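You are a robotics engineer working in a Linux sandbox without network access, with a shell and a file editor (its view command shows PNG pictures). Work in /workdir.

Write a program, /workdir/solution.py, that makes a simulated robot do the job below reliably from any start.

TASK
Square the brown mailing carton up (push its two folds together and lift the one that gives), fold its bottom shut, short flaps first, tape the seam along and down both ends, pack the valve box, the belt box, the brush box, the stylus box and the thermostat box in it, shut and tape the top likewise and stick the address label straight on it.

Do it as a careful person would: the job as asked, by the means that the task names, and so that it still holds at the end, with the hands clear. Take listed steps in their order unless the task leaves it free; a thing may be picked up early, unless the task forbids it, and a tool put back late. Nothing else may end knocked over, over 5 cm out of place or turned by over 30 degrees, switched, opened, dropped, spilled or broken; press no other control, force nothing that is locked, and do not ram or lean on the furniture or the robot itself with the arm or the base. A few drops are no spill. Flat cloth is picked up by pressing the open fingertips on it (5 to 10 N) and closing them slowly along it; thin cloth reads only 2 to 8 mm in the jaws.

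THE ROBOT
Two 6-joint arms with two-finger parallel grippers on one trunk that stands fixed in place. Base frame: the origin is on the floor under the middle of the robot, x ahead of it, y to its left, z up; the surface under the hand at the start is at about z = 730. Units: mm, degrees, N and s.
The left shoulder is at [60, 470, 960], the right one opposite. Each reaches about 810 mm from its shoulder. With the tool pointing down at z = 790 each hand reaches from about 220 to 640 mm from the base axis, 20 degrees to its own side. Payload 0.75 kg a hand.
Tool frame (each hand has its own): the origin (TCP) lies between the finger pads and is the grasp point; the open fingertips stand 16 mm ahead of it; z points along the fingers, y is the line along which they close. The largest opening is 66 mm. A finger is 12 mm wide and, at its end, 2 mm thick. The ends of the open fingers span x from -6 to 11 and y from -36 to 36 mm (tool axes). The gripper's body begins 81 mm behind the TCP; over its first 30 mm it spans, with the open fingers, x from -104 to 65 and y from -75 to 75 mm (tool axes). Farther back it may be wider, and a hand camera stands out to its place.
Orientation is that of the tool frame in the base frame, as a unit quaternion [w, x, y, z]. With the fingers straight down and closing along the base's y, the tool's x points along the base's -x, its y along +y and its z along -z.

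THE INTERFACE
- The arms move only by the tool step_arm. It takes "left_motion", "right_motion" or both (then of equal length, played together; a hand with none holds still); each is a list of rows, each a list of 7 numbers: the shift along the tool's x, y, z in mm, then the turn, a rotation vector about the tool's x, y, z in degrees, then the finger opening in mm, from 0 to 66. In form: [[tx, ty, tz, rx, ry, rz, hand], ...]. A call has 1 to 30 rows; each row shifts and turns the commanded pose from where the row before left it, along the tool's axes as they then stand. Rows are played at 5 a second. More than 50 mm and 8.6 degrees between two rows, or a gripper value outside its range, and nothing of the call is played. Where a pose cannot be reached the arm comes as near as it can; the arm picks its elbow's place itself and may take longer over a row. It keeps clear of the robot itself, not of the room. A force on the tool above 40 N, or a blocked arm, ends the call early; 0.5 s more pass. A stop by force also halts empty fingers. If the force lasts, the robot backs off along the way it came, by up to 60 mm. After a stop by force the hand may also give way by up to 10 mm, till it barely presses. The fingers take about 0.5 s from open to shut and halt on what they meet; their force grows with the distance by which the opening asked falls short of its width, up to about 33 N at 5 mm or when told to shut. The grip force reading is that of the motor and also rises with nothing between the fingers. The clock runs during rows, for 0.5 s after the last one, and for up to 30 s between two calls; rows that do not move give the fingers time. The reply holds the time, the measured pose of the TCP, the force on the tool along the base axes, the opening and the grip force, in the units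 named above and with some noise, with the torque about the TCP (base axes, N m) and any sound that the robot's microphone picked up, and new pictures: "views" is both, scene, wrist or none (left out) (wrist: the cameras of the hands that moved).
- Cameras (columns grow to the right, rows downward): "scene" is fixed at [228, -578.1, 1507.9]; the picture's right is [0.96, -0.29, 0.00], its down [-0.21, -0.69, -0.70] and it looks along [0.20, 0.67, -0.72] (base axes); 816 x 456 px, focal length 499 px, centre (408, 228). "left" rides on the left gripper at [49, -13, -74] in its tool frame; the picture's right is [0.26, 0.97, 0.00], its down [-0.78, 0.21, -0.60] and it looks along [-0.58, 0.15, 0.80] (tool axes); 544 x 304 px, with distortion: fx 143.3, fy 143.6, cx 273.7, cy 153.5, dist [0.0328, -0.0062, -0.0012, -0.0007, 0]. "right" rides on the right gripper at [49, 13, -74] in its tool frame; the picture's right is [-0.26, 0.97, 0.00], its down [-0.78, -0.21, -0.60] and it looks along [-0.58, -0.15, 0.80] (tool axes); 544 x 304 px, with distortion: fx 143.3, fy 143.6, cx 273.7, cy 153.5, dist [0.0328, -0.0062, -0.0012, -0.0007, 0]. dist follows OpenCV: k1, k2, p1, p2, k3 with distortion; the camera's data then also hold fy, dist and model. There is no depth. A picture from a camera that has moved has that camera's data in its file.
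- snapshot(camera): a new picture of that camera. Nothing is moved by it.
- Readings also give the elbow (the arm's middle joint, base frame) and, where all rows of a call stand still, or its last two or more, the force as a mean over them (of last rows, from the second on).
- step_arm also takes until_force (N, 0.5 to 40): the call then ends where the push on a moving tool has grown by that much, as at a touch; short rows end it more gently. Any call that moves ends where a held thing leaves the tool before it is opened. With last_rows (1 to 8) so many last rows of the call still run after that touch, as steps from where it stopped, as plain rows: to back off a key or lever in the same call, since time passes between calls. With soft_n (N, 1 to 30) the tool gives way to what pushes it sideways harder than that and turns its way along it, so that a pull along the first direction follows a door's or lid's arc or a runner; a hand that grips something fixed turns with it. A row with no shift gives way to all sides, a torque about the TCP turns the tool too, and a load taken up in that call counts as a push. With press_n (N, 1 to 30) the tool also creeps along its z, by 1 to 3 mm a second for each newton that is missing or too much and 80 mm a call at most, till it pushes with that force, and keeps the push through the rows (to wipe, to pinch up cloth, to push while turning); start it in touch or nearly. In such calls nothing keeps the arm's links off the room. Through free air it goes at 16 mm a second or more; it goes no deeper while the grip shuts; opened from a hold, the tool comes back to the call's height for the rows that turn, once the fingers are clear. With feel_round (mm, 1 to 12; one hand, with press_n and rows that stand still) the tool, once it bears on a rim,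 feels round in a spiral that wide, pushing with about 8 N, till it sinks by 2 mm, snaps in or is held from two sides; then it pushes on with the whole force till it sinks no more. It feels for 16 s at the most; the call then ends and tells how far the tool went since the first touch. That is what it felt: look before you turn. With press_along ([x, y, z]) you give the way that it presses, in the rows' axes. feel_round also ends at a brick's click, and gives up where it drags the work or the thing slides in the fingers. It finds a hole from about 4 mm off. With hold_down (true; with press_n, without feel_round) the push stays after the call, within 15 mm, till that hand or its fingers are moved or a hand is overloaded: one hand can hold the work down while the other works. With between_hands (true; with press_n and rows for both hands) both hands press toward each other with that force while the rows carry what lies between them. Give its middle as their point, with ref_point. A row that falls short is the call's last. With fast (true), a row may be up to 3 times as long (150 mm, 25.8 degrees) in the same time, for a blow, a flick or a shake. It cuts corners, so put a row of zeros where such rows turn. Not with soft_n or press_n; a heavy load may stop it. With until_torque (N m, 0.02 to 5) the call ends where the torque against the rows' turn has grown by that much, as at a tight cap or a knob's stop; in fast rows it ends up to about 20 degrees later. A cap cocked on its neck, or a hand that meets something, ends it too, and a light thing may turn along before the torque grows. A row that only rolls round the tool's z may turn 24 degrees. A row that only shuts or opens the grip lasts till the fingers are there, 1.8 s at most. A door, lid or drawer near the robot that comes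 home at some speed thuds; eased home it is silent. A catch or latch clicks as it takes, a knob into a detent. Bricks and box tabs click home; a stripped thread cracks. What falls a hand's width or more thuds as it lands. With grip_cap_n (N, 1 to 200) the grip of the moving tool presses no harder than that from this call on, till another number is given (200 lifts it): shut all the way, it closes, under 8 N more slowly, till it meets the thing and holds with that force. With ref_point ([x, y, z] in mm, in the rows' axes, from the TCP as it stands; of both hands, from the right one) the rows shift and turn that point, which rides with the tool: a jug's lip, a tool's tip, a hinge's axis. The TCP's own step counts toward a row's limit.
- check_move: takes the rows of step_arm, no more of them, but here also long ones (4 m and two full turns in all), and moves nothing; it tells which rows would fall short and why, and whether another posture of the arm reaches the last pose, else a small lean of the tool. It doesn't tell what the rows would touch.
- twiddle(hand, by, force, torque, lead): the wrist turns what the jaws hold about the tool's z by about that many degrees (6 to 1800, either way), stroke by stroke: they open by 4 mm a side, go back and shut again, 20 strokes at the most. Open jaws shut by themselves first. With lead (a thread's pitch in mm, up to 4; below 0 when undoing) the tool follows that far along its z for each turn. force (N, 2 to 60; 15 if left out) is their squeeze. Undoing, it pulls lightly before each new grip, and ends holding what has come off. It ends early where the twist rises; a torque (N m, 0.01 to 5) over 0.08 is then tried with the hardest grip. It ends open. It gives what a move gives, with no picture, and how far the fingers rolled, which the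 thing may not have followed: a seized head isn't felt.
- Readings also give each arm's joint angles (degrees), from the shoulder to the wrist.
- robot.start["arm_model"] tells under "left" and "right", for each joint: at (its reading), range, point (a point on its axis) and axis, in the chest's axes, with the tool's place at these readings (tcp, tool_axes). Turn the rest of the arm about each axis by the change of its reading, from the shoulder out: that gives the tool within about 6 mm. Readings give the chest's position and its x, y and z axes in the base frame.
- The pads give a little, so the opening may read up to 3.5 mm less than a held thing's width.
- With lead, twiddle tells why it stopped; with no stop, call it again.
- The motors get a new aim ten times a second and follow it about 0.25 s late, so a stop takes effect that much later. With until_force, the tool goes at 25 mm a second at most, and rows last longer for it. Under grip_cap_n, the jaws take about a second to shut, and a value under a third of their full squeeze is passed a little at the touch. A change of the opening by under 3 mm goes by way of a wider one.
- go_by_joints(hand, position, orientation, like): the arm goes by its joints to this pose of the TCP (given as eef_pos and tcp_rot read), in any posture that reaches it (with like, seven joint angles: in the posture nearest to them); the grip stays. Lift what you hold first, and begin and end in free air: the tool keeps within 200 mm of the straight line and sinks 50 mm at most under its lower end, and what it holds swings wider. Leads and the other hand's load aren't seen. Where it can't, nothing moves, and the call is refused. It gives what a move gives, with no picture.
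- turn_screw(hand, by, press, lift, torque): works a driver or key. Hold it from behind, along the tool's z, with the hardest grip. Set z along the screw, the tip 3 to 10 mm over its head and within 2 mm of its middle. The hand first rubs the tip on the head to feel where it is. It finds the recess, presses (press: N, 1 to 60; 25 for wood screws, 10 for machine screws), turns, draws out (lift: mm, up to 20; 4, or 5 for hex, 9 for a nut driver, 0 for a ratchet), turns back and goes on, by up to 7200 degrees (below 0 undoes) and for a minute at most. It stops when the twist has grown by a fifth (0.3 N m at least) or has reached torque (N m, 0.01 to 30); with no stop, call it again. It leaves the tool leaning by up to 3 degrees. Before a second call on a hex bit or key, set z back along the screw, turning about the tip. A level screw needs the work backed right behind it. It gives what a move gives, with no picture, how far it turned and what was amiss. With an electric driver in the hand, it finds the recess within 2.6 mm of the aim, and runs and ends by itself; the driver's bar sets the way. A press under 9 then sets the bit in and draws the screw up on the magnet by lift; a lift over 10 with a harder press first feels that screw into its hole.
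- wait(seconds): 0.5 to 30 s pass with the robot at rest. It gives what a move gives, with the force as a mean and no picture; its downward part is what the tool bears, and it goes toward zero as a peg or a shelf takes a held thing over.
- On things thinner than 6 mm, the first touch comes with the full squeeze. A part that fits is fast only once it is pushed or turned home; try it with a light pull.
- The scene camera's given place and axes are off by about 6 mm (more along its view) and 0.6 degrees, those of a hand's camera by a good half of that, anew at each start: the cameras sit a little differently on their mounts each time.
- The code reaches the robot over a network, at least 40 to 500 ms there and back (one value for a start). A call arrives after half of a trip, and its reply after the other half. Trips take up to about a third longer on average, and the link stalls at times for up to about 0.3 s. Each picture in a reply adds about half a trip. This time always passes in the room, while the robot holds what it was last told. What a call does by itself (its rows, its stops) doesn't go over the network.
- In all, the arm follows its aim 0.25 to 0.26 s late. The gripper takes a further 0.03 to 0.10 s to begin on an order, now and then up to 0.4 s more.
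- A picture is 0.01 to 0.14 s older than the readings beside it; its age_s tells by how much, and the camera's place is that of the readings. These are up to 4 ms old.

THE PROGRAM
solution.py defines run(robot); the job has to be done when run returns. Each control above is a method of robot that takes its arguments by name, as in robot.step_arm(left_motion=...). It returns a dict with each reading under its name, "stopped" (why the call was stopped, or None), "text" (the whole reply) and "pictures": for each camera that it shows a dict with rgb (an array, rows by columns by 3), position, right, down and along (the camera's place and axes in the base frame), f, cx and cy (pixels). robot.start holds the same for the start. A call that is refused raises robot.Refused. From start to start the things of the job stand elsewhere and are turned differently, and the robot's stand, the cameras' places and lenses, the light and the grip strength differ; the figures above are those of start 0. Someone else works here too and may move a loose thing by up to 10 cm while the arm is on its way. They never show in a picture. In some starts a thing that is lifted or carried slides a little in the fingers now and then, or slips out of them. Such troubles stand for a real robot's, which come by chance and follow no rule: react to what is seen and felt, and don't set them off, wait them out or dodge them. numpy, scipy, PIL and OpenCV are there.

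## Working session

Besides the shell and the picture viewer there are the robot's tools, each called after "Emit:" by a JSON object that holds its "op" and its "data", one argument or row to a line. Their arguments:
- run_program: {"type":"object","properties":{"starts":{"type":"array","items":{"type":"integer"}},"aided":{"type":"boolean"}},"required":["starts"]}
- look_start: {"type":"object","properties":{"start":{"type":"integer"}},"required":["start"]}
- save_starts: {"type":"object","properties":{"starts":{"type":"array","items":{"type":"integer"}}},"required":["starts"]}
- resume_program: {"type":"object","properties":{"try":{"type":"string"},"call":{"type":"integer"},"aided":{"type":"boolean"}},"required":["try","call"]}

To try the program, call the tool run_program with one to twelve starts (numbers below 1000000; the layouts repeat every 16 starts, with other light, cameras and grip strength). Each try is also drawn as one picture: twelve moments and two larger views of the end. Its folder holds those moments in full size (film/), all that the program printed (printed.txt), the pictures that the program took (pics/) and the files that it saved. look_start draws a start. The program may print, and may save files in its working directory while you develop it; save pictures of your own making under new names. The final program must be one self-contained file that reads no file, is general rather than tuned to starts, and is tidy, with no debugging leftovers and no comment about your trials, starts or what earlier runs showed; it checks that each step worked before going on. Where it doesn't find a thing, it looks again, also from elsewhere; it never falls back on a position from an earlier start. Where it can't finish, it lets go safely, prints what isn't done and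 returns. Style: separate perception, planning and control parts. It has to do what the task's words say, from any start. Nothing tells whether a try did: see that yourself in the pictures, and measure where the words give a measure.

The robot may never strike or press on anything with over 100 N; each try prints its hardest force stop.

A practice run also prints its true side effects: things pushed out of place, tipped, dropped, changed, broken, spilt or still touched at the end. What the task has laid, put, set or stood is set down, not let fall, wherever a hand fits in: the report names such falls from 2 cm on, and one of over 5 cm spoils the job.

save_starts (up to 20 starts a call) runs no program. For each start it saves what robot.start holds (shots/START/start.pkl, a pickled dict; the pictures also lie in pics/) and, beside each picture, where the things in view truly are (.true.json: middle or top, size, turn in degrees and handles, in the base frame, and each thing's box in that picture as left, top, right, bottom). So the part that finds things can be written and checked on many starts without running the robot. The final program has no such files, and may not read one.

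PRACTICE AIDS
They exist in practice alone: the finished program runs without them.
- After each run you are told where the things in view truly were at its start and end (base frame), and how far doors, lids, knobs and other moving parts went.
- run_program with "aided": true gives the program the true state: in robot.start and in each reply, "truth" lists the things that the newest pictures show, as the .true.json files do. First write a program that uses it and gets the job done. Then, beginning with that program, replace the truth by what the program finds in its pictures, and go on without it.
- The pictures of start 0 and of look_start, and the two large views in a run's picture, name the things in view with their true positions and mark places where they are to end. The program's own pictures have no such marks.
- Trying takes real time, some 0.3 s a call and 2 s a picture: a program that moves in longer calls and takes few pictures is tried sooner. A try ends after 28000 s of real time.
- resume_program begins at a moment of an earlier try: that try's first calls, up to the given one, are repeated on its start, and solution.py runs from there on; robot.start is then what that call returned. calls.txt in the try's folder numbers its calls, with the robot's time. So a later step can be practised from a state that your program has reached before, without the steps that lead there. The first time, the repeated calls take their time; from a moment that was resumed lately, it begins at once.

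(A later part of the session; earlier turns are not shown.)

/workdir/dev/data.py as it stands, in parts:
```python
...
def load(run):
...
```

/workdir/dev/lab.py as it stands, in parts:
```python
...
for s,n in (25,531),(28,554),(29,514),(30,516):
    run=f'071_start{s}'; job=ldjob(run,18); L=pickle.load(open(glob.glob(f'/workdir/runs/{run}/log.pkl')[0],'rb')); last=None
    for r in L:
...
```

```bash
cd /workdir/runs; for s in 24 34 31 29; do echo == $s; grep -E "^X|FAILED|Trouble" 073_start$s/dev.txt | cut -c1-150; done
```

```text
== 24
X 180 (152, -20, -6) true 152,14,-21/-6 hand -6 w 21.9 T 0.04 21.2 None
X 181 (140, -46, -3) true 141,18,-46/-3 hand -3 w 21.9 T 0.05 21.2 None
X ramp
X 183 (126, -48, 0, 3, -5) true 129,16,-52/2 hand -7 w 23.6 T 0.64 21.2 None
X 184 (126, -34, 0, 9, -5) true 129,16,-42/2 hand -13 w 25.5 T 0.90 21.5 rip
X 185 (126, -20, 0, 15, -5) true 129,13,-30/2 hand -18 w 27.7 T 1.04 21.0 rip
X 186 (126, -6, 0, 21, -5) true 128,11,-17/-0 hand -24 w 29.9 T 1.50 21.0 rip
X 187 (126, -6, 0, 0, -1) true 130,13,-16/2 hand -1 w 22.2 T 0.07 20.3 None
X 188 (140, -6, -3) true 140,14,-17/-3 hand -3 w 21.7 T 0.05 20.8 None
X 189 (140, -44, -3) true 139,13,-55/-3 hand -3 w 21.7 T 0.03 20.9 snap
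X static
X 190 (126, -36, 0, 12, -5) true 128,11,-54/1 hand -15 w 26.2 T 0.92 21.4 None
X 191 (126, -12, 0, 12, -5) true 130,11,-31/1 hand -16 w 26.4 T 0.76 21.2 rip
X 192 (126, -36, 0, 12, -5) true 130,11,-51/2 hand -16 w 26.8 T 0.77 20.7 rip
X 193 (126, -36, 0, 18, -5) true 128,10,-52/1 hand -21 w 29.0 T 1.32 21.1 None
X 194 (126, -12, 0, 18, -5) true 129,8,-33/1 hand -22 w 29.2 T 0.89 21.2 rip
X 195 (126, -36, 0, 18, -5) true 129,10,-52/1 hand -22 w 29.2 T 1.12 21.0 rip
X 196 (126, -36, 0, 24, -5) true 129,11,-52/-0 hand -26 w 31.5 T 1.67 21.0 None
X 197 (126, -12, 0, 24, -5) true 129,7,-35/-0 hand -27 w 31.9 T 1.43 20.9 rip
X 198 (126, -36, 0, 24, -5) true 128,10,-52/-1 hand -27 w 31.9 T 1.35 21.4 rip
X 199 (126, -36, 0, 30, -5) true 129,8,-53/-2 hand -32 w 35.6 T 1.92 20.7 None
X 200 (126, -12, 0, 30, -5) true 127,7,-36/-3 hand -33 w 35.9 T 1.49 21.1 rip
X 201 (126, -36, 0, 30, -5) true 127,9,-52/-2 hand -33 w 35.9 T 1.57 20.8 rip
X 205 (126, -36, 0, 0, -1) true 128,14,-65/1 hand -1 w 22.3 T 0.01 21.1 None
X 206 (145, -36, -3) true 144,15,-64/-3 hand -3 w 22.0 T 0.05 20.6 snap
X 207 (150, 70, -3) true 148,17,39/-2 hand -3 w 22.0 T 0.03 21.5 None
X 210 (-160, 60, 52) true -132,-66,40/50 hand 53 w 22.0 T 0.10 20.9 None
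X 211 (-150, -5, 52) true -123,-63,-23/50 hand 52 w 22.0 T 0.13 21.1 None
X 213 (-140, -5, 52) true -125,-62,-46/47 hand 52 w 22.4 T 0.23 20.5 None
X ramp left
X 214 (-126, -3, 52, 5, 5) true -124,-62,-58/41 hand 60 w 26.4 T 0.77 20.5 None
X 215 (-126, -17, 52, 12, 5) true -123,-60,-63/41 hand 66 w 28.6 T 1.20 21.2 None
X 216 (-126, -31, 52, 19, 5) true -123,-60,-71/43 hand 72 w 31.6 T 1.79 21.0 None
X 217 (-126, -45, 52, 26, 5) true -122,-63,-80/46 hand 78 w 35.3 T 2.08 21.5 None
X 218 (-126, -45, 52, 0, 1) true -160,-67,-118/30 hand 53 w 28.1 T 0.00 21.1 None
X 219 (-145, -40, 52) true -185,-76,-111/28 hand 52 w 28.0 T 0.04 20.8 None
X 220 (-145, -5, 52) true -185,-77,-86/29 hand 53 w 28.0 T 0.08 21.2 None
X static left
X 221 (-126, -5, 52, 12, 5) true -124,-61,-62/41 hand 66 w 28.9 T 1.32 20.6 None
X 222 (-126, -29, 52, 12, 5) true -125,-60,-76/41 hand 67 w 28.7 T 0.74 21.1 None
X 223 (-126, -5, 52, 12, 5) true -123,-60,-61/42 hand 67 w 28.7 T 1.05 21.0 None
X 224 (-126, -5, 52, 18, 5) true -123,-59,-57/43 hand 71 w 31.9 T 1.65 20.6 None
X 225 (-126, -29, 52, 18, 5) true -123,-62,-71/43 hand 72 w 31.9 T 1.33 21.4 None
X 226 (-126, -5, 52, 18, 5) true -122,-61,-57/44 hand 72 w 32.4 T 1.36 21.1 None
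X 227 (-126, -5, 52, 24, 5) true -122,-61,-54/44 hand 76 w 35.4 T 2.02 21.1 None
X 228 (-126, -29, 52, 24, 5) true -122,-61,-68/44 hand 77 w 35.6 T 1.44 21.0 None
X 229 (-126, -5, 52, 24, 5) true -121,-63,-54/45 hand 77 w 35.8 T 1.84 20.6 None
X 230 (-126, -5, 52, 30, 5) true -121,-61,-50/46 hand 82 w 39.3 T 2.26 21.1 None
X 231 (-126, -29, 52, 30, 5) true -121,-62,-61/47 hand 83 w 39.3 T 1.66 20.8 None
X 232 (-126, -5, 52, 30, 5) true -120,-62,-48/47 hand 83 w 39.0 T 2.01 21.0 None
X 236 (-126, -15, 52, 0, 1) true -161,-71,-94/29 hand 54 w 28.2 T 0.02 21.4 None
X 237 (-150, -15, 52) true -190,-83,-87/28 hand 52 w 28.2 T 0.05 20.9 None
X 238 (-100, 90, 0) true -128,-63,45/-5 hand 0 w 22.1 T 0.05 21.3 None
== 34
X 160 (152, -20, -6) true 150,-1,-23/-6 hand -6 w 21.9 T 0.06 21.3 None
X 161 (140, -46, -3) true 139,-1,-48/-3 hand -3 w 21.9 T 0.11 20.7 None
X ramp
X 163 (126, -48, 0, 3, -5) true 127,-1,-54/1 hand -6 w 23.4 T 0.68 21.8 None
X 164 (126, -34, 0, 9, -5) true 127,-2,-45/1 hand -12 w 25.4 T 0.90 22.0 rip
X 165 (126, -20, 0, 15, -5) true 126,-2,-33/1 hand -18 w 27.6 T 1.08 20.8 rip
X 166 (126, -6, 0, 21, -5) true 128,-4,-20/-1 hand -24 w 29.5 T 1.59 20.7 None
X 167 (126, -6, 0, 0, -1) true 128,9,-19/2 hand -1 w 22.1 T 0.02 20.5 None
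X 168 (140, -6, -3) true 139,8,-18/-2 hand -3 w 21.7 T 0.04 21.4 None
X 169 (140, -44, -3) true 140,8,-57/-2 hand -3 w 21.7 T 0.05 21.3 snap
X static
X 170 (126, -36, 0, 12, -5) true 130,9,-58/1 hand -16 w 25.8 T 1.01 20.7 None
X 171 (126, -12, 0, 12, -5) true 127,7,-35/0 hand -16 w 25.9 T 0.77 21.7 rip
X 172 (126, -36, 0, 12, -5) true 129,10,-53/1 hand -16 w 26.2 T 0.84 21.4 rip
X 173 (126, -36, 0, 18, -5) true 129,11,-54/1 hand -21 w 28.4 T 1.34 21.0 None
X 174 (126, -12, 0, 18, -5) true 129,9,-37/1 hand -21 w 28.5 T 1.20 20.9 rip
X 175 (126, -36, 0, 18, -5) true 127,10,-53/0 hand -21 w 28.5 T 1.18 20.4 rip
X 176 (126, -36, 0, 24, -5) true 127,11,-55/-2 hand -26 w 31.0 T 1.84 21.4 None
X 177 (126, -12, 0, 24, -5) true 127,6,-37/-2 hand -27 w 31.5 T 1.61 21.0 rip
X 178 (126, -36, 0, 24, -5) true 129,8,-53/-2 hand -27 w 31.5 T 1.54 20.7 rip
X 179 (126, -36, 0, 30, -5) true 127,8,-55/-3 hand -32 w 34.8 T 2.09 21.5 None
X 180 (126, -12, 0, 30, -5) true 128,4,-38/-3 hand -32 w 35.3 T 1.81 20.9 rip
X 181 (126, -36, 0, 30, -5) true 126,9,-53/-4 hand -33 w 35.4 T 1.71 21.4 rip
X 185 (126, -36, 0, 0, -1) true 129,13,-66/1 hand -1 w 20.8 T 0.08 21.1 None
X 186 (145, -36, -3) true 147,11,-67/-2 hand -3 w 20.9 T 0.03 21.0 snap
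X 187 (150, 70, -3) true 150,11,38/-3 hand -3 w 20.9 T 0.03 20.9 None
X 190 (-160, 60, 52) true -140,-22,43/50 hand 52 w 19.7 T 0.12 21.5 None
X 191 (-150, -5, 52) true -129,-19,-26/49 hand 52 w 19.6 T 0.13 20.8 None
X 193 (-140, -5, 52) true -127,-18,-43/48 hand 52 w 20.2 T 0.40 21.1 None
X ramp left
X 194 (-126, -3, 52, 5, 5) true -128,-21,-49/43 hand 60 w 25.2 T 0.96 20.7 None
X 195 (-126, -17, 52, 12, 5) true -127,-21,-50/45 hand 66 w 26.8 T 1.17 21.1 None
X 196 (-126, -31, 52, 19, 5) true -125,-19,-54/50 hand 72 w 28.3 T 1.54 20.8 None
X 197 (-126, -45, 52, 26, 5) true -124,-18,-50/58 hand 80 w 28.2 T 1.41 21.3 None
X 198 (-126, -45, 52, 0, 1) true -182,-12,-112/35 hand 53 w 26.6 T 0.01 20.8 None
X 199 (-145, -40, 52) true -211,-15,-103/34 hand 53 w 26.6 T 0.07 20.7 None
X 200 (-145, -5, 52) true -210,-14,-77/35 hand 53 w 26.5 T 0.11 21.3 None
X static left
X 201 (-126, -5, 52, 12, 5) true -125,-11,-45/50 hand 68 w 26.5 T 0.52 21.4 rip
X 202 (-126, -29, 52, 12, 5) true -124,-10,-60/49 hand 68 w 26.5 T 0.30 21.3 None
X 203 (-126, -5, 52, 12, 5) true -124,-12,-44/50 hand 68 w 26.5 T 0.51 21.1 None
X 204 (-126, -5, 52, 18, 5) true -125,-15,-33/53 hand 73 w 27.0 T 1.07 21.4 rip
X 205 (-126, -29, 52, 18, 5) true -124,-16,-45/54 hand 72 w 27.0 T 0.83 21.0 rip
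X 206 (-126, -5, 52, 18, 5) true -123,-16,-30/54 hand 73 w 27.0 T 0.81 21.1 None
X 207 (-126, -5, 52, 24, 5) true -125,-18,-23/56 hand 78 w 28.4 T 1.39 20.9 rip
X 208 (-126, -29, 52, 24, 5) true -124,-17,-37/56 hand 78 w 28.5 T 1.05 21.0 None
X 209 (-126, -5, 52, 24, 5) true -124,-17,-22/57 hand 78 w 28.5 T 1.32 21.0 None
X 210 (-126, -5, 52, 30, 5) true -124,-17,-5/62 hand 84 w 28.8 T 1.47 21.2 rip
X 211 (-126, -29, 52, 30, 5) true -124,-19,-19/62 hand 84 w 28.8 T 1.01 20.6 rip
X 212 (-126, -5, 52, 30, 5) true -126,-19,-7/62 hand 85 w 28.8 T 1.30 20.7 None
X 216 (-126, -15, 52, 0, 1) true -193,-8,-80/35 hand 53 w 26.5 T 0.01 20.2 snap
X 217 (-150, -15, 52) true -225,-10,-80/34 hand 53 w 26.5 T 0.03 21.2 None
X 218 (-100, 90, 0) true -161,-25,42/-1 hand -0 w 19.3 T 0.03 21.1 None
== 31
X 168 (152, -20, -6) true 155,-3,-21/-6 hand -5 w 21.8 T 0.02 23.0 None
X 169 (140, -46, -3) true 143,-3,-48/-3 hand -3 w 21.8 T 0.05 22.8 None
X ramp
X 172 (126, -48, 0, 3, -5) true 127,-3,-56/1 hand -7 w 23.8 T 0.59 22.9 rip
X 173 (126, -34, 0, 9, -5) true 127,-5,-48/1 hand -13 w 25.7 T 0.90 23.6 None
X 174 (126, -20, 0, 15, -5) true 127,-1,-34/1 hand -19 w 27.4 T 1.08 23.1 rip
X 175 (126, -6, 0, 21, -5) true 127,-4,-20/-1 hand -24 w 29.6 T 1.58 23.1 None
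X 176 (126, -6, 0, 0, -1) true 128,7,-19/1 hand -1 w 22.2 T 0.09 23.3 None
X 177 (140, -6, -3) true 140,5,-21/-3 hand -3 w 21.8 T 0.01 23.0 None
X 178 (140, -44, -3) true 141,6,-60/-3 hand -3 w 21.8 T 0.01 23.0 snap
X static
X 179 (126, -36, 0, 12, -5) true 129,5,-58/0 hand -16 w 26.0 T 1.02 22.9 None
X 180 (126, -12, 0, 12, -5) true 128,5,-36/0 hand -16 w 26.1 T 0.84 22.7 rip
X 181 (126, -36, 0, 12, -5) true 127,8,-55/1 hand -16 w 26.4 T 0.93 23.1 rip
X 182 (126, -36, 0, 18, -5) true 127,6,-55/0 hand -21 w 28.5 T 1.40 22.9 None
X 183 (126, -12, 0, 18, -5) true 128,4,-37/1 hand -21 w 28.4 T 1.13 23.0 None
X 184 (126, -36, 0, 18, -5) true 127,5,-55/0 hand -22 w 28.4 T 1.17 23.4 rip
X 185 (126, -36, 0, 24, -5) true 128,3,-56/-2 hand -26 w 31.0 T 1.82 23.2 None
X 186 (126, -12, 0, 24, -5) true 128,-1,-38/-2 hand -27 w 31.2 T 1.58 23.2 None
X 187 (126, -36, 0, 24, -5) true 129,5,-55/-1 hand -27 w 31.2 T 1.55 22.8 rip
X 188 (126, -36, 0, 30, -5) true 126,3,-56/-3 hand -32 w 34.8 T 2.15 22.7 None
X 189 (126, -12, 0, 30, -5) true 128,2,-39/-3 hand -32 w 35.4 T 1.76 23.3 None
X 190 (126, -36, 0, 30, -5) true 128,2,-56/-3 hand -33 w 35.4 T 1.57 23.4 rip
X 194 (126, -36, 0, 0, -1) true 128,1,-66/0 hand -1 w 21.1 T 0.14 22.9 None
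X 195 (145, -36, -3) true 145,2,-67/-3 hand -3 w 20.9 T 0.03 22.8 snap
X 196 (150, 70, -3) true 149,2,37/-3 hand -3 w 20.9 T 0.00 22.9 None
X 199 (-160, 60, 52) true -135,-84,47/51 hand 52 w 21.0 T 0.12 23.1 None
X 200 (-150, -5, 52) true -126,-82,-21/51 hand 52 w 20.9 T 0.12 22.8 None
X 202 (-140, -5, 52) true -117,-80,-33/51 hand 52 w 20.9 T 0.10 23.1 None
X ramp left
X 203 (-126, -3, 52, 5, 5) true -111,-96,-39/47 hand 60 w 23.7 T 0.83 23.1 None
X 204 (-126, -17, 52, 12, 5) true -110,-96,-41/47 hand 66 w 26.1 T 1.02 23.2 None
X 205 (-126, -31, 52, 19, 5) true -109,-96,-45/50 hand 73 w 28.0 T 1.30 23.0 None
X 206 (-126, -45, 52, 26, 5) true -109,-100,-47/57 hand 80 w 28.6 T 1.39 22.6 None
X 207 (-126, -45, 52, 0, 1) true -165,-102,-109/33 hand 53 w 27.3 T 0.02 23.4 None
X 208 (-145, -40, 52) true -186,-107,-97/33 hand 52 w 26.3 T 0.07 23.6 None
X 209 (-145, -5, 52) true -183,-107,-72/35 hand 53 w 26.2 T 0.05 23.3 None
X static left
X 210 (-126, -5, 52, 12, 5) true -115,-95,-43/49 hand 67 w 26.2 T 0.93 22.6 None
X 211 (-126, -29, 52, 12, 5) true -115,-96,-54/49 hand 67 w 26.2 T 0.57 22.9 None
X 212 (-126, -5, 52, 12, 5) true -116,-94,-44/49 hand 68 w 26.3 T 0.61 23.1 None
X 213 (-126, -5, 52, 18, 5) true -112,-98,-34/51 hand 72 w 27.8 T 1.05 23.4 None
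X 214 (-126, -29, 52, 18, 5) true -112,-100,-47/51 hand 72 w 27.8 T 0.74 22.6 None
X 215 (-126, -5, 52, 18, 5) true -111,-99,-36/52 hand 73 w 27.9 T 1.03 23.0 None
X 216 (-126, -5, 52, 24, 5) true -111,-99,-33/53 hand 77 w 30.4 T 1.74 22.9 None
X 217 (-126, -29, 52, 24, 5) true -110,-100,-38/54 hand 78 w 30.4 T 0.86 22.4 None
X 218 (-126, -5, 52, 24, 5) true -112,-99,-34/53 hand 78 w 30.4 T 1.34 23.0 None
X 219 (-126, -5, 52, 30, 5) true -111,-100,-26/56 hand 82 w 32.4 T 1.90 22.9 None
X 220 (-126, -29, 52, 30, 5) true -110,-99,-28/57 hand 84 w 32.7 T 0.86 23.1 None
X 221 (-126, -5, 52, 30, 5) true -110,-100,-23/57 hand 84 w 32.7 T 1.52 23.2 None
X 225 (-126, -15, 52, 0, 1) true -173,-105,-85/33 hand 54 w 27.8 T 0.02 23.0 None
X 226 (-150, -15, 52) true -197,-110,-75/33 hand 52 w 26.3 T 0.03 23.0 None
X 227 (-100, 90, 0) true -142,-78,48/-5 hand -0 w 21.2 T 0.01 22.8 None
== 29
X 193 (152, -20, -6) true 158,3,-21/-5 hand -5 w 21.8 T 0.07 33.0 None
X 194 (140, -46, -3) true 144,4,-48/-3 hand -3 w 21.8 T 0.05 33.1 None
X ramp
X 197 (126, -48, 0, 3, -5) true 127,3,-56/-1 hand -6 w 22.9 T 0.96 32.6 None
X 198 (126, -34, 0, 9, -5) true 129,1,-47/0 hand -12 w 24.6 T 1.23 33.2 rip
X 199 (126, -20, 0, 15, -5) true 129,-0,-34/-0 hand -17 w 26.3 T 1.49 33.1 rip
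X 200 (126, -6, 0, 21, -5) true 128,-1,-20/-1 hand -22 w 28.2 T 1.91 32.6 None
X 201 (126, -6, 0, 0, -1) true 129,8,-16/1 hand -1 w 21.8 T 0.01 33.0 None
X 202 (140, -6, -3) true 143,6,-20/-2 hand -3 w 21.7 T 0.00 32.9 None
X 203 (140, -44, -3) true 143,7,-55/-2 hand -3 w 21.7 T 0.08 32.9 snap
X static
X 204 (126, -36, 0, 12, -5) true 129,4,-55/-2 hand -15 w 24.9 T 1.26 33.0 None
X 205 (126, -12, 0, 12, -5) true 128,3,-35/-1 hand -15 w 25.0 T 1.24 32.6 rip
X 206 (126, -36, 0, 12, -5) true 129,5,-49/-1 hand -15 w 25.6 T 1.01 33.2 rip
X 207 (126, -36, 0, 18, -5) true 129,4,-52/-0 hand -20 w 27.6 T 1.59 32.9 None
X 208 (126, -12, 0, 18, -5) true 128,2,-36/-1 hand -21 w 27.6 T 1.45 33.3 rip
X 209 (126, -36, 0, 18, -5) true 127,6,-49/-1 hand -21 w 27.5 T 1.05 33.4 rip
X 210 (126, -36, 0, 24, -5) true 128,4,-50/-3 hand -25 w 28.7 T 2.24 32.6 None
X 211 (126, -12, 0, 24, -5) true 126,1,-33/-4 hand -25 w 28.8 T 2.02 32.8 rip
X 212 (126, -36, 0, 24, -5) true 128,3,-48/-4 hand -26 w 28.8 T 1.90 32.9 rip
X 213 (126, -36, 0, 30, -5) true 129,1,-49/-5 hand -31 w 30.9 T 2.54 33.3 None
X 214 (126, -12, 0, 30, -5) true 127,-2,-32/-6 hand -31 w 30.9 T 2.21 33.0 rip
X 215 (126, -36, 0, 30, -5) true 131,-1,-45/-6 hand -32 w 30.9 T 2.15 33.0 rip
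X 219 (126, -36, 0, 0, -1) true 130,5,-57/0 hand -1 w 21.6 T 0.01 33.0 None
X 220 (145, -36, -3) true 149,4,-60/-2 hand -2 w 21.6 T 0.04 33.1 None
X 221 (150, 70, -3) true 153,5,42/-2 hand -3 w 21.6 T 0.04 33.4 None
X 224 (-160, 60, 52) true -137,-77,43/50 hand 53 w 21.6 T 0.05 33.2 None
X 225 (-150, -5, 52) true -128,-75,-20/50 hand 53 w 21.6 T 0.06 33.0 None
X 227 (-140, -5, 52) true -120,-73,-38/49 hand 52 w 21.6 T 0.15 33.1 None
X ramp left
X 228 (-126, -3, 52, 5, 5) true -121,-75,-46/44 hand 60 w 24.9 T 1.06 32.7 None
X 229 (-126, -17, 52, 12, 5) true -121,-75,-52/43 hand 65 w 27.0 T 1.34 33.0 None
X 230 (-126, -31, 52, 19, 5) true -117,-75,-55/47 hand 71 w 28.5 T 1.95 33.5 None
X 231 (-126, -45, 52, 26, 5) true -114,-78,-58/52 hand 78 w 29.4 T 2.24 32.7 None
X 232 (-126, -45, 52, 0, 1) true -146,-78,-107/34 hand 53 w 26.1 T 0.02 33.7 None
X 233 (-145, -40, 52) true -158,-82,-94/36 hand 52 w 24.7 T 0.06 32.5 None
X 234 (-145, -5, 52) true -157,-82,-68/37 hand 53 w 24.7 T 0.05 33.1 None
X static left
X 235 (-126, -5, 52, 12, 5) true -119,-75,-49/44 hand 66 w 26.9 T 1.51 33.0 None
X 236 (-126, -29, 52, 12, 5) true -119,-75,-65/44 hand 66 w 27.0 T 1.14 32.6 None
X 237 (-126, -5, 52, 12, 5) true -119,-75,-55/44 hand 66 w 27.2 T 1.17 32.7 None
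X 238 (-126, -5, 52, 18, 5) true -120,-75,-48/45 hand 70 w 28.2 T 2.01 33.0 None
X 239 (-126, -29, 52, 18, 5) true -117,-73,-57/47 hand 71 w 27.8 T 1.33 32.6 None
X 240 (-126, -5, 52, 18, 5) true -116,-76,-45/48 hand 72 w 27.8 T 1.62 32.8 None
X 241 (-126, -5, 52, 24, 5) true -115,-76,-34/50 hand 76 w 29.2 T 2.40 32.9 None
X 242 (-126, -29, 52, 24, 5) true -113,-76,-43/52 hand 77 w 29.2 T 1.53 33.0 None
X 243 (-126, -5, 52, 24, 5) true -115,-78,-35/51 hand 77 w 29.2 T 1.97 32.7 None
X 244 (-126, -5, 52, 30, 5) true -112,-76,-22/54 hand 81 w 30.1 T 2.73 32.9 None
X 245 (-126, -29, 52, 30, 5) true -110,-77,-28/56 hand 82 w 29.9 T 1.81 33.2 None
X 246 (-126, -5, 52, 30, 5) true -111,-79,-19/56 hand 83 w 29.9 T 2.19 32.8 None
X 250 (-126, -15, 52, 0, 1) true -134,-77,-74/37 hand 53 w 25.1 T 0.01 33.0 None
X 251 (-150, -15, 52) true -162,-83,-71/35 hand 52 w 24.9 T 0.09 32.9 None
X 252 (-100, 90, 0) true -126,-65,49/-6 hand -0 w 22.0 T 0.06 33.4 None
```

```bash
cd /workdir/runs; grep -n "STEP 18" -A40 072_start35/dev.txt | cut -c1-200 | head -60; echo; grep -n "no way" -B8 -A4 072_start20/dev.txt | cut -c1-200; echo; grep -n "does not lie" -B4 -A3 072_start34/dev.txt | cut -c1-200; sed -n 1,157p ../src/c2_eyes.py | grep -n "def taped" -A32
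```

```text
115:STEP 18 stick the label on call 464 t=1020
116-Trouble with "stick the label on": an arm cannot follow its path
117-   at ['label:236', 'bring:153', 'carry:244', 'both:96', 'move:202', 'play:186'] call 468
118-   bT=90 fT=90 lT=90 rT=90 bW=92 lW=88 rW=88
119:STEP 18 stick the label on call 480 t=1045
120-  484 carton (368,-22,-58.5) -3 90 86 0.92 269 guess (365,66,-80.3) true (371,-21,-59.0) -2 90 90 90 90
121-  488 carton (369,-22,-58.2) -2 146 60 0.91 283 guess (368,-22,-58.5) true (371,-21,-59.0) -2 90 90 90 90
122-  488 see LABEL (346,-57,-33.6) 0.00 0 guess (336,-47,-58.2) true (550,-310,-97.0)
123-  492 carton (368,-22,-58.1) -2 124 86 0.98 211 guess (368,-22,-58.5) true (371,-21,-59.0) -2 90 90 90 90
124-  492 see LABEL (345,-57,-45.9) 0.00 0 guess (336,-47,-58.1) true (550,-310,-97.0)
125-  496 carton (367,-22,-58.4) 0 82 86 0.85 263 guess (368,-22,-58.5) true (371,-21,-59.0) -2 90 90 90 90
126-  496 see LABEL (327,-57,-58.4) 0.00 0 guess (334,-47,-58.4) true (550,-310,-97.0)
127-Trouble with "stick the label on": an arm cannot follow its path
128-   at ['label:236', 'bring:153', 'carry:244', 'both:96', 'move:202', 'play:186'] call 500
129-   bT=90 fT=90 lT=90 rT=90 bW=92 lW=88 rW=88
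130:STEP 18 stick the label on call 514 t=1092
131-  518 carton (366,-23,-60.1) -4 90 86 0.92 262 guess (365,66,-80.3) true (371,-21,-59.0) -2 90 90 90 90
132-  522 carton (370,-22,-57.9) -2 139 60 0.90 271 guess (366,-23,-60.1) true (371,-21,-59.0) -2 90 90 90 90
133-  522 see LABEL (347,-57,-37.4) 0.00 0 guess (337,-47,-57.9) true (550,-310,-97.0)
134-  526 carton (369,-22,-57.8) -2 124 94 0.96 213 guess (366,-23,-60.1) true (371,-21,-59.0) -2 90 90 90 90
135-  526 see LABEL (346,-57,-37.3) 0.00 0 guess (336,-48,-57.8) true (550,-310,-97.0)
136-  530 carton (367,-23,-58.3) -2 90 90 0.80 267 guess (366,-23,-60.1) true (371,-21,-59.0) -2 90 90 90 90
137-  530 see LABEL (331,-54,-62.3) 0.00 0 guess (334,-48,-58.3) true (550,-310,-97.0)
138-Trouble with "stick the label on": an arm cannot follow its path
139-   at ['label:236', 'bring:153', 'carry:244', 'both:96', 'move:202', 'play:186'] call 534
140-   bT=90 fT=90 lT=90 rT=90 bW=92 lW=88 rW=88
141:STEP 18 stick the label on call 548 t=1138
142-  552 carton (368,-21,-59.0) -2 86 90 0.95 289 guess (365,66,-80.3) true (371,-21,-59.0) -2 90 90 90 90
143-  556 carton (369,-21,-58.2) -3 150 60 0.87 267 guess (368,-21,-59.0) true (371,-21,-59.0) -2 90 90 90 90
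144-  556 see LABEL (346,-56,-33.7) 0.00 0 guess (336,-46,-58.2) true (550,-310,-97.0)
145-  560 carton (369,-22,-57.7) -2 128 90 0.96 212 guess (368,-21,-59.0) true (371,-21,-59.0) -2 90 90 90 90
146-  560 see LABEL (343,-57,-49.5) 0.00 0 guess (337,-48,-57.7) true (550,-310,-97.0)
147-  564 carton (367,-22,-57.7) -2 180 90 0.80 258 guess (368,-21,-59.0) true (371,-21,-59.0) -2 90 90 90 90
148-  564 see LABEL (328,-57,-57.7) 0.00 0 guess (335,-48,-57.7) true (550,-310,-97.0)
149-Trouble with "stick the label on": an arm cannot follow its path
150-   at ['label:236', 'bring:153', 'carry:244', 'both:96', 'move:202', 'play:186'] call 568
151-   bT=90 fT=90 lT=90 rT=90 bW=92 lW=88 rW=88
152-END 581 1182.7

157-  568 -- short l dp [-0. -3.  3.] F [-2. -2.  7.] 8.0 r dp [-1.  6.  5.] F [-2.  4.  6.] 7.8
158-  574 carton (358,22,-87.5) -1 -52 -52 0.81 212 guess (358,22,-87.3) true (362,19,-88.0) -2 79 89 -54 -52
159-STEP 16 fold the long top flaps call 574 t=1075
160-  576 -- across l dp [ 0. -1.  5.] F [-9.  9. 26.] 0.0 r dp [-2. -1. -1.] F [3. 3. 2.] 0.0
161-  579 -- long l dp [ 1. -2.  5.] F [-7.  4. 23.] 0.0 r dp [-1.  2.  6.] F [-0. -5. 19.] 0.0
162-  583 -- long l dp [1. 2. 8.] F [-5. 10. 23.] 0.0 r dp [-1.  2.  6.] F [-1. -5. 17.] 0.0
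163-  590 carton (360,23,-87.3) -1 51 55 0.86 267 guess (358,22,-87.5) true (363,19,-88.0) -2 89 89 51 52
164-STEP 17 tape the top call 590 t=1122
165:Trouble with "tape the top": it found no way there; nothing moved
166-   at ['tape:182', 'bring:153', 'carry:249', 'both:96', 'move:202', 'play:185', 'anchor:164', 'g:21', 'call:67', '_answer:53'] call 596
167-   lB=90 bT=51 fT=52 lT=89 rT=89 bW=92 lW=88 rW=88
168-STEP 17 tape the top call 609 t=1151
169-  613 carton (333,-42,-64.6) -4 55 55 0.86 274 guess (337,-46,-63.2) true (335,-43,-65.0) -2 89 89 50 52

29-  133 -- held l dp [ 3.  1. -1.] F [ 4. -5. 15.] 64.6 r dp [-0.  2. -1.] F [3. 2. 2.] 0.0
30-  136 carton (417,-23,-55.6) 1 90 68 0.81 145 guess (416,-23,-54.4) true (425,-24,-54.0) 2 95 94 90 90
31-  139 see GUN (358,-432,4.2) 0.69 69 guess (365,-429,3.8) true (374,-430,4.0)
32-  143 see GUN (367,-430,4.1) 0.53 38 guess (358,-432,4.2) true (374,-430,4.0)
33:Trouble with "tape the bottom": the handle does not lie right in the fingers
34-   at ['tape:188', 'take_gun:438'] call 146
35-   bB=90 fB=90 lB=95 rB=93 lT=0 bW=92 lW=88
36-STEP 6 tape the bottom call 158 t=336
--
38-  164 -- held l dp [ 1. -0. -1.] F [ 2. -5. 14.] 64.6 r dp [2. 1. 3.] F [ 0.  0. -2.] 0.0
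39-  167 carton (414,-18,-57.2) 1 90 71 0.83 140 guess (415,-18,-56.1) true (421,-18,-56.0) 2 95 93 90 90
40-  170 see GUN (369,-433,1.2) 0.69 76 guess (358,-432,4.2) true (383,-431,1.0)
41-  175 see GUN (372,-431,1.3) 0.73 53 guess (369,-433,1.2) true (383,-431,1.0)
42:Trouble with "tape the bottom": the handle does not lie right in the fingers
43-   at ['tape:188', 'take_gun:438'] call 178
44-   bB=90 fB=90 lB=95 rB=93 lT=0 bW=92 lW=88
45-STEP 6 tape the bottom call 190 t=383
121:    def taped(views, rim):
122-        """The least share, of the seam and of 35 mm down each end, that is seen to have the tape's deeper colour."""
123-        path = np.array([s for s in range(-148, 149, 4) if abs(abs(s) - 113.5) > 7], float)
124-        on_top = np.abs(path) < 113.5
125-        points = rim.origin + np.stack([path.clip(-113.5, 113.5), 0 * path, np.minimum(115 - np.abs(path), 1.5)], 1) @ rim.R.T
126-        normals = np.where(on_top[:, None], Z, np.sign(path)[:, None] * rim.R[:, 0])
127-        seen, taped = np.zeros((2, len(path)), bool)
128-        for view in views:
129-            pixels, sight = view.project(points + np.multiply.outer([-50, 0, 50], rim.R[:, 1])[:, None]), view.pose[0] - points
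130-            clear = (sample(view.clear, pixels[1]) > 0.99) & ((sight * normals).sum(1) > 0.2 * np.linalg.norm(sight, axis=1))
131-            near, middle, far = np.linalg.norm(sample(view.chroma().astype(np.float32), pixels), axis=2)
132-            seen |= clear
133-            taped |= clear & (middle > np.maximum(near, far) + 0.1)
134-        return min(taped[part].sum() / max(seen[part].sum(), 3) for part in (on_top, path < -113.5, path > 113.5))
135-
136-    def calibrate(self, views):
137-        """Works out the joint offsets and camera mounts together with the places of all things. None if one is missing."""
138-        self.casts = {camera: colour_cast([view for view in views if view.camera == camera]) for camera in self.rigs}
139-        self.correct(views)
140-        left, right = ([view for view in views if view.camera == hand] for hand in SIDE)
141-        things = {FLAT: search(views, FLAT, Place((400, -40, TABLE_Z), -92), 160, 45, 22),
142-                  TABLE: search(views, TABLE, Place((240, 567, TABLE_Z), 0), 130, 0, 20)}
143-        fit(views, things, (20, 16, 12, 8, 6, 4), self.rigs)
144-        self.correct(views)
145-        table = things[TABLE]
146-        things[LABEL] = self.find(right, LABEL, table.shifted(340, -840, 75), 130, 45, 0.4)
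147-        things[GUN] = self.find(right, GUN, table.shifted(220, -990, 0), 140, 60, 0.4)
148-        for shape in BOX_SHAPES.values():
149-            things[shape] = self.find(left, shape, table.shifted(210, -200, 9), 190, 90, 0.4)
150-        if None in things.values():
151-            return None
152-        middle = np.mean([things[shape].point(0, 0, -9) for shape in BOX_SHAPES.values()], axis=0)
153-        things[BOARD] = self.match(views, BOARD, Place(middle, things[BOX_SHAPES['valve']].yaw + 90), 25, 10)[0]
```

```bash
cd /workdir/dev; cat calls.py; cat dry3.py; grep -h "taped\|Trouble" ../runs/072_start{33,35}/dev.txt; python3 gv.py 072_start33 072_start35 | cut -c1-330
```

```text
"""calls.py RUNGLOB from to [thing]: per-call truth"""
import sys; sys.path.insert(0,'/workdir/dev')
from full import *
L=pickle.load(open(glob.glob(f'/workdir/runs/{sys.argv[1]}/log.pkl')[0],'rb')); T={}
a,b=map(int,sys.argv[2:4]); extra=sys.argv[4:]
for r in L:
    now={t['name']:t for t in r.get('truth',[])}; T.update(now)
    if a<=r['n']<=b and r.get('call') not in('snapshot','wait'):
        kw=r.get('kw',{}); o=[r['n'],''.join(k[0] for k in kw if k.endswith('motion'))+str(max([len(v) for k,v in kw.items() if k.endswith('motion')]+[0]))]
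        try:
            p,f=true_carton({**T}); o+=[fmt(p)+('' if 'brown mailing carton' in now else '?'),'z%.0f'%T['brown mailing carton']['centre'][2],*[f'{v:.0f}' for v in f.values()]]
        except Exception as e: pass
        for h in SIDE:
            if h+'_motion' in kw: o+=[h[0],V(*r[h+'_eef_pos']).round().astype(int),V(*r[h+'_force']).round().astype(int),r[h+'_grip_width']]
        for e in extra:
            o+=[(t['centre'],t['yaw']) for n,t in now.items() if e in n]
        print(*o,r.get('heard',''),r.get('stopped') or '')
from dry2 import *
import exp
RNG=np.random.default_rng(int(os.environ.get('SEED',0))); NOISE=float(os.environ.get('NOISE',0))
exp.print=print0=lambda *a,**k:None
class FakeEyes:
    def shoot(s,*c): return []
    last=None
    def carton(s,v,form,guess,*a):
        k=tuple(v for n,v in form.items() if n!='skew'); big=k!=s.last and form.get('near',0) not in(0,90); s.last=k
        d=RNG.uniform(-1,1,3)*NOISE*((10,10,12) if big else (4,4,3)); return guess.shifted(d[0],d[1],0,turn=d[2]),form,1
    likeliest=Eyes.likeliest
    def find(s,v,shape,guess,*a): return guess
    def shows(s,*a): return True
    def confirm(s,v,shape,place): return place
    def __getattr__(s,k): return lambda *a,**kw: True
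class Rec3(Rec):
    carton=property(lambda s:s.job.room.carton and (s.job.room.carton[0],s.job.room.carton[1:]))
    def twist(s,h): return 2
    def width(s,h): return 22 if h=='right' else BOXES[s.tag.split()[2]][1]-2 if s.tag.startswith('pack') else 0
def dry(s,upto=99):
    W=world(s); j=Job.__new__(Job); b=Rec3(); b.job=j
    j.body,j.eyes,j.room=b,FakeEyes(),Room(dict(W)); j.moves=Moves(b,j.room); j.carton=W[FLAT]; j.form={}; j.doubts=[]; j.packed=set(); j.failures=0; j.see_carton()
    for name,step in j.steps()[1:upto]:
        b.tag=name
        try: step()
        except Trouble as e: print(s,name,'TROUBLE',e,[f'{f.name}:{f.lineno}' for f in traceback.extract_tb(e.__traceback__)[1:-1]])
    return b,W
def report(b,W,margin=12):
    out={}; things=dict(W)
    for tag,where,swing,rec,carton in b.log:
        if tag.startswith('pack'): things.pop(BOX_SHAPES[tag.split()[2]],None)
        B=Room(things).blocks(); names=['slab','back','leaflet','wall','feeder','label','gun','handle','board']+['box']*5; w={}
        for h,(P,Q,moving) in rec.items():
            if not moving: continue
            P=P.reshape(-1,3)
            for n,(p,lo,hi) in list(zip(names,B))+([('carton',(carton[0],*carton[1]))] if swing and carton else []):
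                if (n in('gun','handle') and (where.startswith(('take_gun','put_gun')))) or (n in ('label','feeder') and where.startswith('take_label')) or (n=='board' and where.startswith('pick')): continue
                d=distance(P,p,lo,hi).min()
                if d<margin+6*swing: w[h[0]+':'+n]=d
            if Q[:,2].min()<38: w[h[0]+':q3']=Q[:,2].min()
            if np.abs(Q[:,4]).min()<8 and not swing: w[h[0]+':q5']=np.abs(Q[:,4]).min()
            if np.abs(Q[:,[3,5]]).max()>174: w[h[0]+':lim']=180-np.abs(Q[:,[3,5]]).max()
            if np.abs(np.diff(Q,axis=0)).max()>18: w[h[0]+':step']=-np.abs(np.diff(Q,axis=0)).max()
        gap=min(np.linalg.norm(l[:,None]-r[None],axis=2).min() for l,r in zip(rec['left'][0],rec['right'][0]))
        if gap<20+10*swing: w['hands']=gap
        for k,d in w.items(): key=(tag.replace(' the','').replace(' ','_')[:14],where.split(':')[0]+'~'*swing,k); out[key]=min(out.get(key,999),d)
    return out
if __name__=='__main__':
    allw={}
    for s in map(int,sys.argv[1:]) if sys.argv[1:] else range(16):
        b,W=dry(s)
        for k,d in report(b,W).items(): allw.setdefault(k,[]).append(f'{s}={d:.0f}')
    print('time',b.t)
    for k,v in allw.items(): print(*k,*v)
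   taped 1.00
   taped 1.00
   taped 1.00
   taped 1.00
Trouble with "stick the label on": an arm cannot follow its path
Trouble with "stick the label on": an arm cannot follow its path
Trouble with "stick the label on": an arm cannot follow its path
Trouble with "stick the label on": an arm cannot follow its path
072 33 186 taped 1.00 
   129,-1,-57/-9R 128,-1,-38/-9 127,2,-20/-10R 118,4,12/-12 91,1,15/-3 57,4,14/3RR 27,6,14/2R -28,5,14/6RR -53,2,14/15R -86,2,14/35R -128,-0,-17/56R -125,1,-19/55R -124,6,-52/52R -122,15,-75/49
072 33 435 taped 1.00 
   126,1,-53/-11RSR 128,6,-34/-10SR 125,8,-13/-10R 120,9,17/-12 95,3,15/-2 60,5,14/4RR 28,3,13/2R -29,4,14/6RR -56,6,14/15R -88,1,15/35R -126,2,-14/56R -127,3,-20/55R -126,15,-57/50RSR -126,19,-79/48R
072 35 198 taped 1.00 
   128,-5,-57/-11R 128,-2,-40/-11 129,-2,-20/-10R 122,5,9/-12 97,5,14/-2R 60,6,15/3R 28,3,14/2R -29,-5,13/5RR -52,-5,14/15R -88,-5,15/35R -126,-7,-19/56R -125,-8,-18/56R -124,-5,-49/54R -122,-0,-71/51
072 35 444 taped 1.00 
   128,-3,-55/-11RSR 128,1,-33/-11SR 129,3,-15/-10R 124,4,12/-12 98,4,15/-2 60,2,14/2RR 28,-3,14/1R -27,-2,14/5RR -54,-2,15/14R -88,-5,15/34R -127,-2,-9/55R -125,-12,-10/56R -124,-4,-46/52R -121,-3,-63/51SR
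```

```bash
cd /workdir/dev; python3 calls.py 072_start35 464 470; python3 calls.py 072_start20 590 597;  python3 calls.py 072_start34 143 147 gun; python3 calls.py 072_start34 175 179 gun; python3 - <<'E'
from full import *
for run,ns in (('072_start35',(465,466,467,468)),('072_start20',(596,)),('072_start34',(145,146))):
    L={r['n']:r for r in pickle.load(open(f'/workdir/runs/{run}/log.pkl','rb'))}
    for n in ns: print(run,n,L[n]['text'][:1400].replace('\n',' | '))
E
```

```text
465 lr21 (371,-21,-59.0) z782 -2 90 90 90 90 l [260 106 904] [ 1 -1  2] 60.1 r [ 450 -162  913] [-8 -4  0] 60.4  
466 lr4 (371,-21,-59.0) z782 -2 90 90 90 90 l [269  96 816] [-2  5  4] 60.1 r [ 443 -149  808] [1 0 2] 60.4  
467 0 (371,-21,-59.0) z782 -2 90 90 90 90  
468 0 (371,-21,-59.0) z782 -2 90 90 90 90  
470 l1 (371,-21,-59.0) z782 -2 90 90 90 90 l [263 105 828] [ 2 -3 -6] 60.1  
591 lr18 (363,19,-88.0) z782 -2 89 89 51 52 l [345 180 984] [ 1 -1  2] 59.6 r [ 358 -137  996] [0 1 3] 59.7  
592 lr3 (363,19,-88.0) z782 -2 89 89 51 52 l [341 181 910] [ 1 -1  2] 59.6 r [ 357 -138  907] [2 1 2] 59.7  
593 lr4 (363,19,-88.0) z782 -2 89 89 51 52 l [344 164 806] [-4  2  3] 59.6 r [ 357 -121  801] [-5 -4  1] 59.7  
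594 lr6 (361,21,-90.0) z782 -2 89 89 51 52 l [345 142 806] [-5 12  3] 59.6 r [355 -98 801] [ -4 -17   1] 59.7  
595 lr12 (337,-46,-66.0) z782 -2 89 89 51 52 l [271  59 809] [-6 16  2] 59.5 r [ 383 -158  801] [ -2 -13   2] 59.8  
596 lr3 (337,-49,-66.0) z782 -2 89 89 51 52 l [271  57 809] [-4 11  3] 59.5 r [ 385 -160  798] [-4 -8  2] 59.6  
144 r6 (424,-23,-54.0) z862 2 95 93 90 90 r [ 326 -453  752] [-8 -2 12] 44.7 ([379.0, -431.0, 759.0], 4.0)  
145 r3 (424,-23,-54.0) z862 2 95 93 90 90 r [ 326 -452  752] [-3  0  8] 24.4 ([383.0, -431.0, 759.0], 1.0)  
146 r3 (424,-23,-54.0) z862 2 95 93 90 90 r [ 327 -452  750] [-6  0  4] 44.6 ([383.0, -431.0, 759.0], 1.0)  
176 r6 (421,-18,-56.0) z861 2 95 93 90 90 r [ 328 -451  751] [-2 -1  4] 44.7 ([383.0, -431.0, 759.0], 1.0)  
177 r3 (421,-18,-56.0) z861 2 95 93 90 90 r [ 328 -450  751] [-3 -1  6] 24.2 ([385.0, -431.0, 759.0], 0.0)  
178 r3 (421,-18,-56.0) z861 2 95 93 90 90 r [ 328 -450  750] [-4 -1  4] 44.9 ([385.0, -431.0, 759.0], 0.0)  
072_start35 465 clock: 1026.9 | left_eef_pos: [260.3, 106.1, 904.1] | left_tcp_rot: [0.547, 0.439, 0.631, -0.331] | left_force: [1.2, -1.2, 2.1] | left_moment: [0.12, -0.07, 0.03] | left_grip_width: 60.1 | left_gripper_force: 0.1 | left_joint angles: [56.8, 16.6, 0.0, 148.5, -10.1, -64.7, -1.0] | left_elbow: [138.0, 348.1, 1229.6] | right_eef_pos: [449.6, -162.5, 913.0] | right_tcp_rot: [-0.177, 0.815, -0.462, -0.302] | right_force: [-8.5, -3.6, 0.5] | right_moment: [0.07, 0.0, -0.13] | right_grip_width: 60.4 | right_gripper_force: 0.0 | right_joint angles: [23.1, 33.9, 0.0, 78.0, 41.7, 78.0, -110.5] | right_elbow: [259.1, -386.3, 1176.3] | left joints allow a turn about the tool's z of: [130.0, -170.0] | right joints allow a turn about the tool's z of: [280.0, -60.0] | chest position: [0.0, 0.1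, 959.9] | chest axes: [[1.0, 0.0, 0.0], [0.0, 1.0, 0.0], [0.0, 0.0, 1.0]]
072_start35 466 clock: 1028.5 | left_eef_pos: [269.0, 96.4, 815.5] | left_tcp_rot: [0.433, 0.487, 0.711, -0.262] | left_force: [-1.5, 5.2, 3.5] | left_moment: [-0.12, -0.03, -0.09] | left_grip_width: 60.1 | left_gripper_force: 0.0 | left_joint angles: [57.6, 25.8, 0.0, 140.6, -9.4, -47.4, -0.8] | left_elbow: [157.9, 311.7, 1204.3] | left hand out of reach, approached as far as the arm can: row 4 (row 4: the arm would meet the robot's body; short by 14.0 mm and 3.0 degrees) | right_eef_pos: [443.0, -149.4, 808.4] | right_tcp_rot: [-0.143, 0.839, -0.466, -0.241] | right_force: [1.0, 0.3, 2.4] | right_moment: [0.03, 0.11, -0.06] | right_grip_width: 60.4 | right_gripper_force: 0.1 | right_joint angles: [27.6, 41.7, 0.0, 82.2, 36.9, 63.3, -113.5] | right_elbow: [276.6, -356.0, 1143.9] | left joints allow a turn about the tool's z of: [0.0, -120.0] | right joints allow a turn about the tool's z of: [290.0, -60.0] | chest position: [0.0, 0.1, 959.9] | chest axes: [[1.0, 0.0, 0.0], [0.0, 1.0, 0.0], [0.0, 0.0, 1.0]]
072_start35 467 clock: 1029.6 | left_eef_pos: [268.1, 96.2, 815.0] | left_tcp_rot: [0.433, 0.489, 0.711, -0.262] | left_force: [-0.1, -0.1, 0.2] | left_moment: [0.0, -0.02, 0.07] | left_grip_width: 60.1 | left_gripper_force: 0.1 | left_joint angles: [57.6, 25.9, 0.0, 140.6, -9.6, -47.4, -0.8] | left_elbow: [155.8, 315.1, 1204.9] | right_eef_pos: [442.9, -149.7, 807.8] | right_tcp_rot: [-0.143, 0.839, -0.466, -0.24] | right_force: [1.4, 0.6, 1.9] | right_moment: [0.06, 0.13, -0.07] | right_grip_width: 60.4 | right_gripper_force: 0.0 | right_joint angles: [27.6, 41.7, 0.0, 82.3, 36.8, 63.1, -113.5] | right_elbow: [276.6, -356.0, 1143.9] | chest position: [0.0, 0.1, 959.9] | chest axes: [[1.0, 0.0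, 0.0], [0.0, 1.0, 0.0], [0.0, 0.0, 1.0]]
072_start35 468 clock: 1030.7 | left_eef_pos: [267.8, 96.2, 815.0] | left_tcp_rot: [0.433, 0.49, 0.71, -0.262] | left_force: [0.7, -1.6, -2.1] | left_moment: [-0.03, -0.04, 0.04] | left_grip_width: 60.1 | left_gripper_force: 0.1 | left_joint angles: [57.6, 25.8, 0.0, 140.6, -9.8, -47.4, -0.8] | left_elbow: [155.8, 315.1, 1204.9] | right_eef_pos: [443.0, -150.2, 807.4] | right_tcp_rot: [-0.142, 0.84, -0.466, -0.239] | right_force: [1.3, 0.8, -0.8] | right_moment: [0.02, 0.11, -0.03] | right_grip_width: 60.4 | right_gripper_force: 0.0 | right_joint angles: [27.6, 41.7, 0.0, 82.3, 36.6, 63.1, -113.5] | right_elbow: [276.6, -356.0, 1143.9] | chest position: [0.0, 0.1, 959.9] | chest axes: [[1.0, 0.0, 0.0], [0.0, 1.0, 0.0], [0.0, 0.0, 1.0]]
072_start20 596 clock: 1136.6 | left_eef_pos: [271.3, 56.6, 809.1] | left_tcp_rot: [0.432, 0.494, 0.711, -0.255] | left_force: [-4.5, 10.9, 3.4] | left_moment: [-0.08, -0.01, 0.04] | left_grip_width: 59.5 | left_gripper_force: 0.0 | left_joint angles: [61.5, 29.0, 0.0, 132.8, -5.1, -41.9, -2.5] | left_elbow: [156.3, 295.6, 1194.3] | left hand out of reach, approached as far as the arm can: row 2 (row 2: the arm would meet the robot's body; short by 5.0 mm and 1.0 degrees) | right_eef_pos: [384.9, -160.3, 797.5] | right_tcp_rot: [-0.128, 0.841, -0.462, -0.253] | right_force: [-3.8, -8.1, 2.5] | right_moment: [0.0, -0.02, -0.18] | right_grip_width: 59.6 | right_gripper_force: 0.0 | right_joint angles: [29.7, 35.8, 0.0, 96.9, 39.9, 57.5, -117.8] | right_elbow: [252.9, -358.8, 1168.2] | left joints allow a turn about the tool's z of: [0.0, -120.0] | right joints allow a turn about the tool's z of: [290.0, -50.0] | chest position: [0.1, 0.1, 960.2] | chest axes: [[1.0, 0.0, 0.0], [0.0, 1.0, 0.0], [0.0,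 0.0, 1.0]]
072_start34 145 clock: 320.3 | left_eef_pos: [393.5, 26.6, 935.6] | left_tcp_rot: [0.215, 0.526, 0.806, -0.163] | left_force: [0.7, -2.1, 12.2] | left_mean force: [0.83, -1.94, 12.65] | left_moment: [-0.21, -0.01, 0.05] | left_grip_width: 64.9 | left_gripper_force: 0.1 | left_joint angles: [49.2, 23.8, 0.0, 86.6, 16.3, 41.3, -26.6] | left_elbow: [174.0, 335.8, 1211.6] | right_eef_pos: [326.5, -451.9, 751.6] | right_tcp_rot: [0.005, 0.989, -0.051, -0.136] | right_force: [-2.8, 0.1, 8.3] | right_mean force: [-4.07, -0.25, 8.44] | right_moment: [-0.03, 0.07, 0.09] | right_grip_width: 24.4 | right_gripper_force: 20.6 | right_joint angles: [3.1, 24.5, 0.0, 127.2, 1.6, 43.8, -172.4] | right_elbow: [237.3, -458.9, 1209.7] | right joints allow a turn about the tool's z of: [340.0, 0.0] | chest position: [-0.3, -0.2, 960.0] | chest axes: [[1.0, 0.0, 0.0002], [0.0, 1.0, 0.0], [-0.0002, 0.0, 1.0]]
072_start34 146 clock: 321.8 | left_eef_pos: [393.5, 26.6, 935.5] | left_tcp_rot: [0.215, 0.526, 0.807, -0.162] | left_force: [1.4, -1.2, 13.0] | left_mean force: [0.81, -1.99, 12.66] | left_moment: [-0.16, -0.01, 0.05] | left_grip_width: 64.9 | left_gripper_force: 0.1 | left_joint angles: [49.2, 23.8, 0.0, 86.6, 16.3, 41.3, -26.6] | left_elbow: [174.0, 335.8, 1211.6] | right_eef_pos: [326.6, -452.3, 750.2] | right_tcp_rot: [0.006, 0.989, -0.05, -0.137] | right_force: [-5.7, 0.5, 4.1] | right_mean force: [-4.82, -0.5, 4.84] | right_moment: [0.14, -0.25, 0.04] | right_grip_width: 44.6 | right_gripper_force: 0.1 | right_joint angles: [3.1, 24.8, 0.0, 127.1, 1.4, 43.8, -172.4] | right_elbow: [242.1, -457.7, 1204.7] | right joints allow a turn about the tool's z of: [340.0, 0.0] | chest position: [-0.3, -0.3, 960.0] | chest axes: [[1.0, 0.0, 0.0002], [0.0, 1.0, 0.0001], [-0.0002,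 -0.0001, 1.0]]
```

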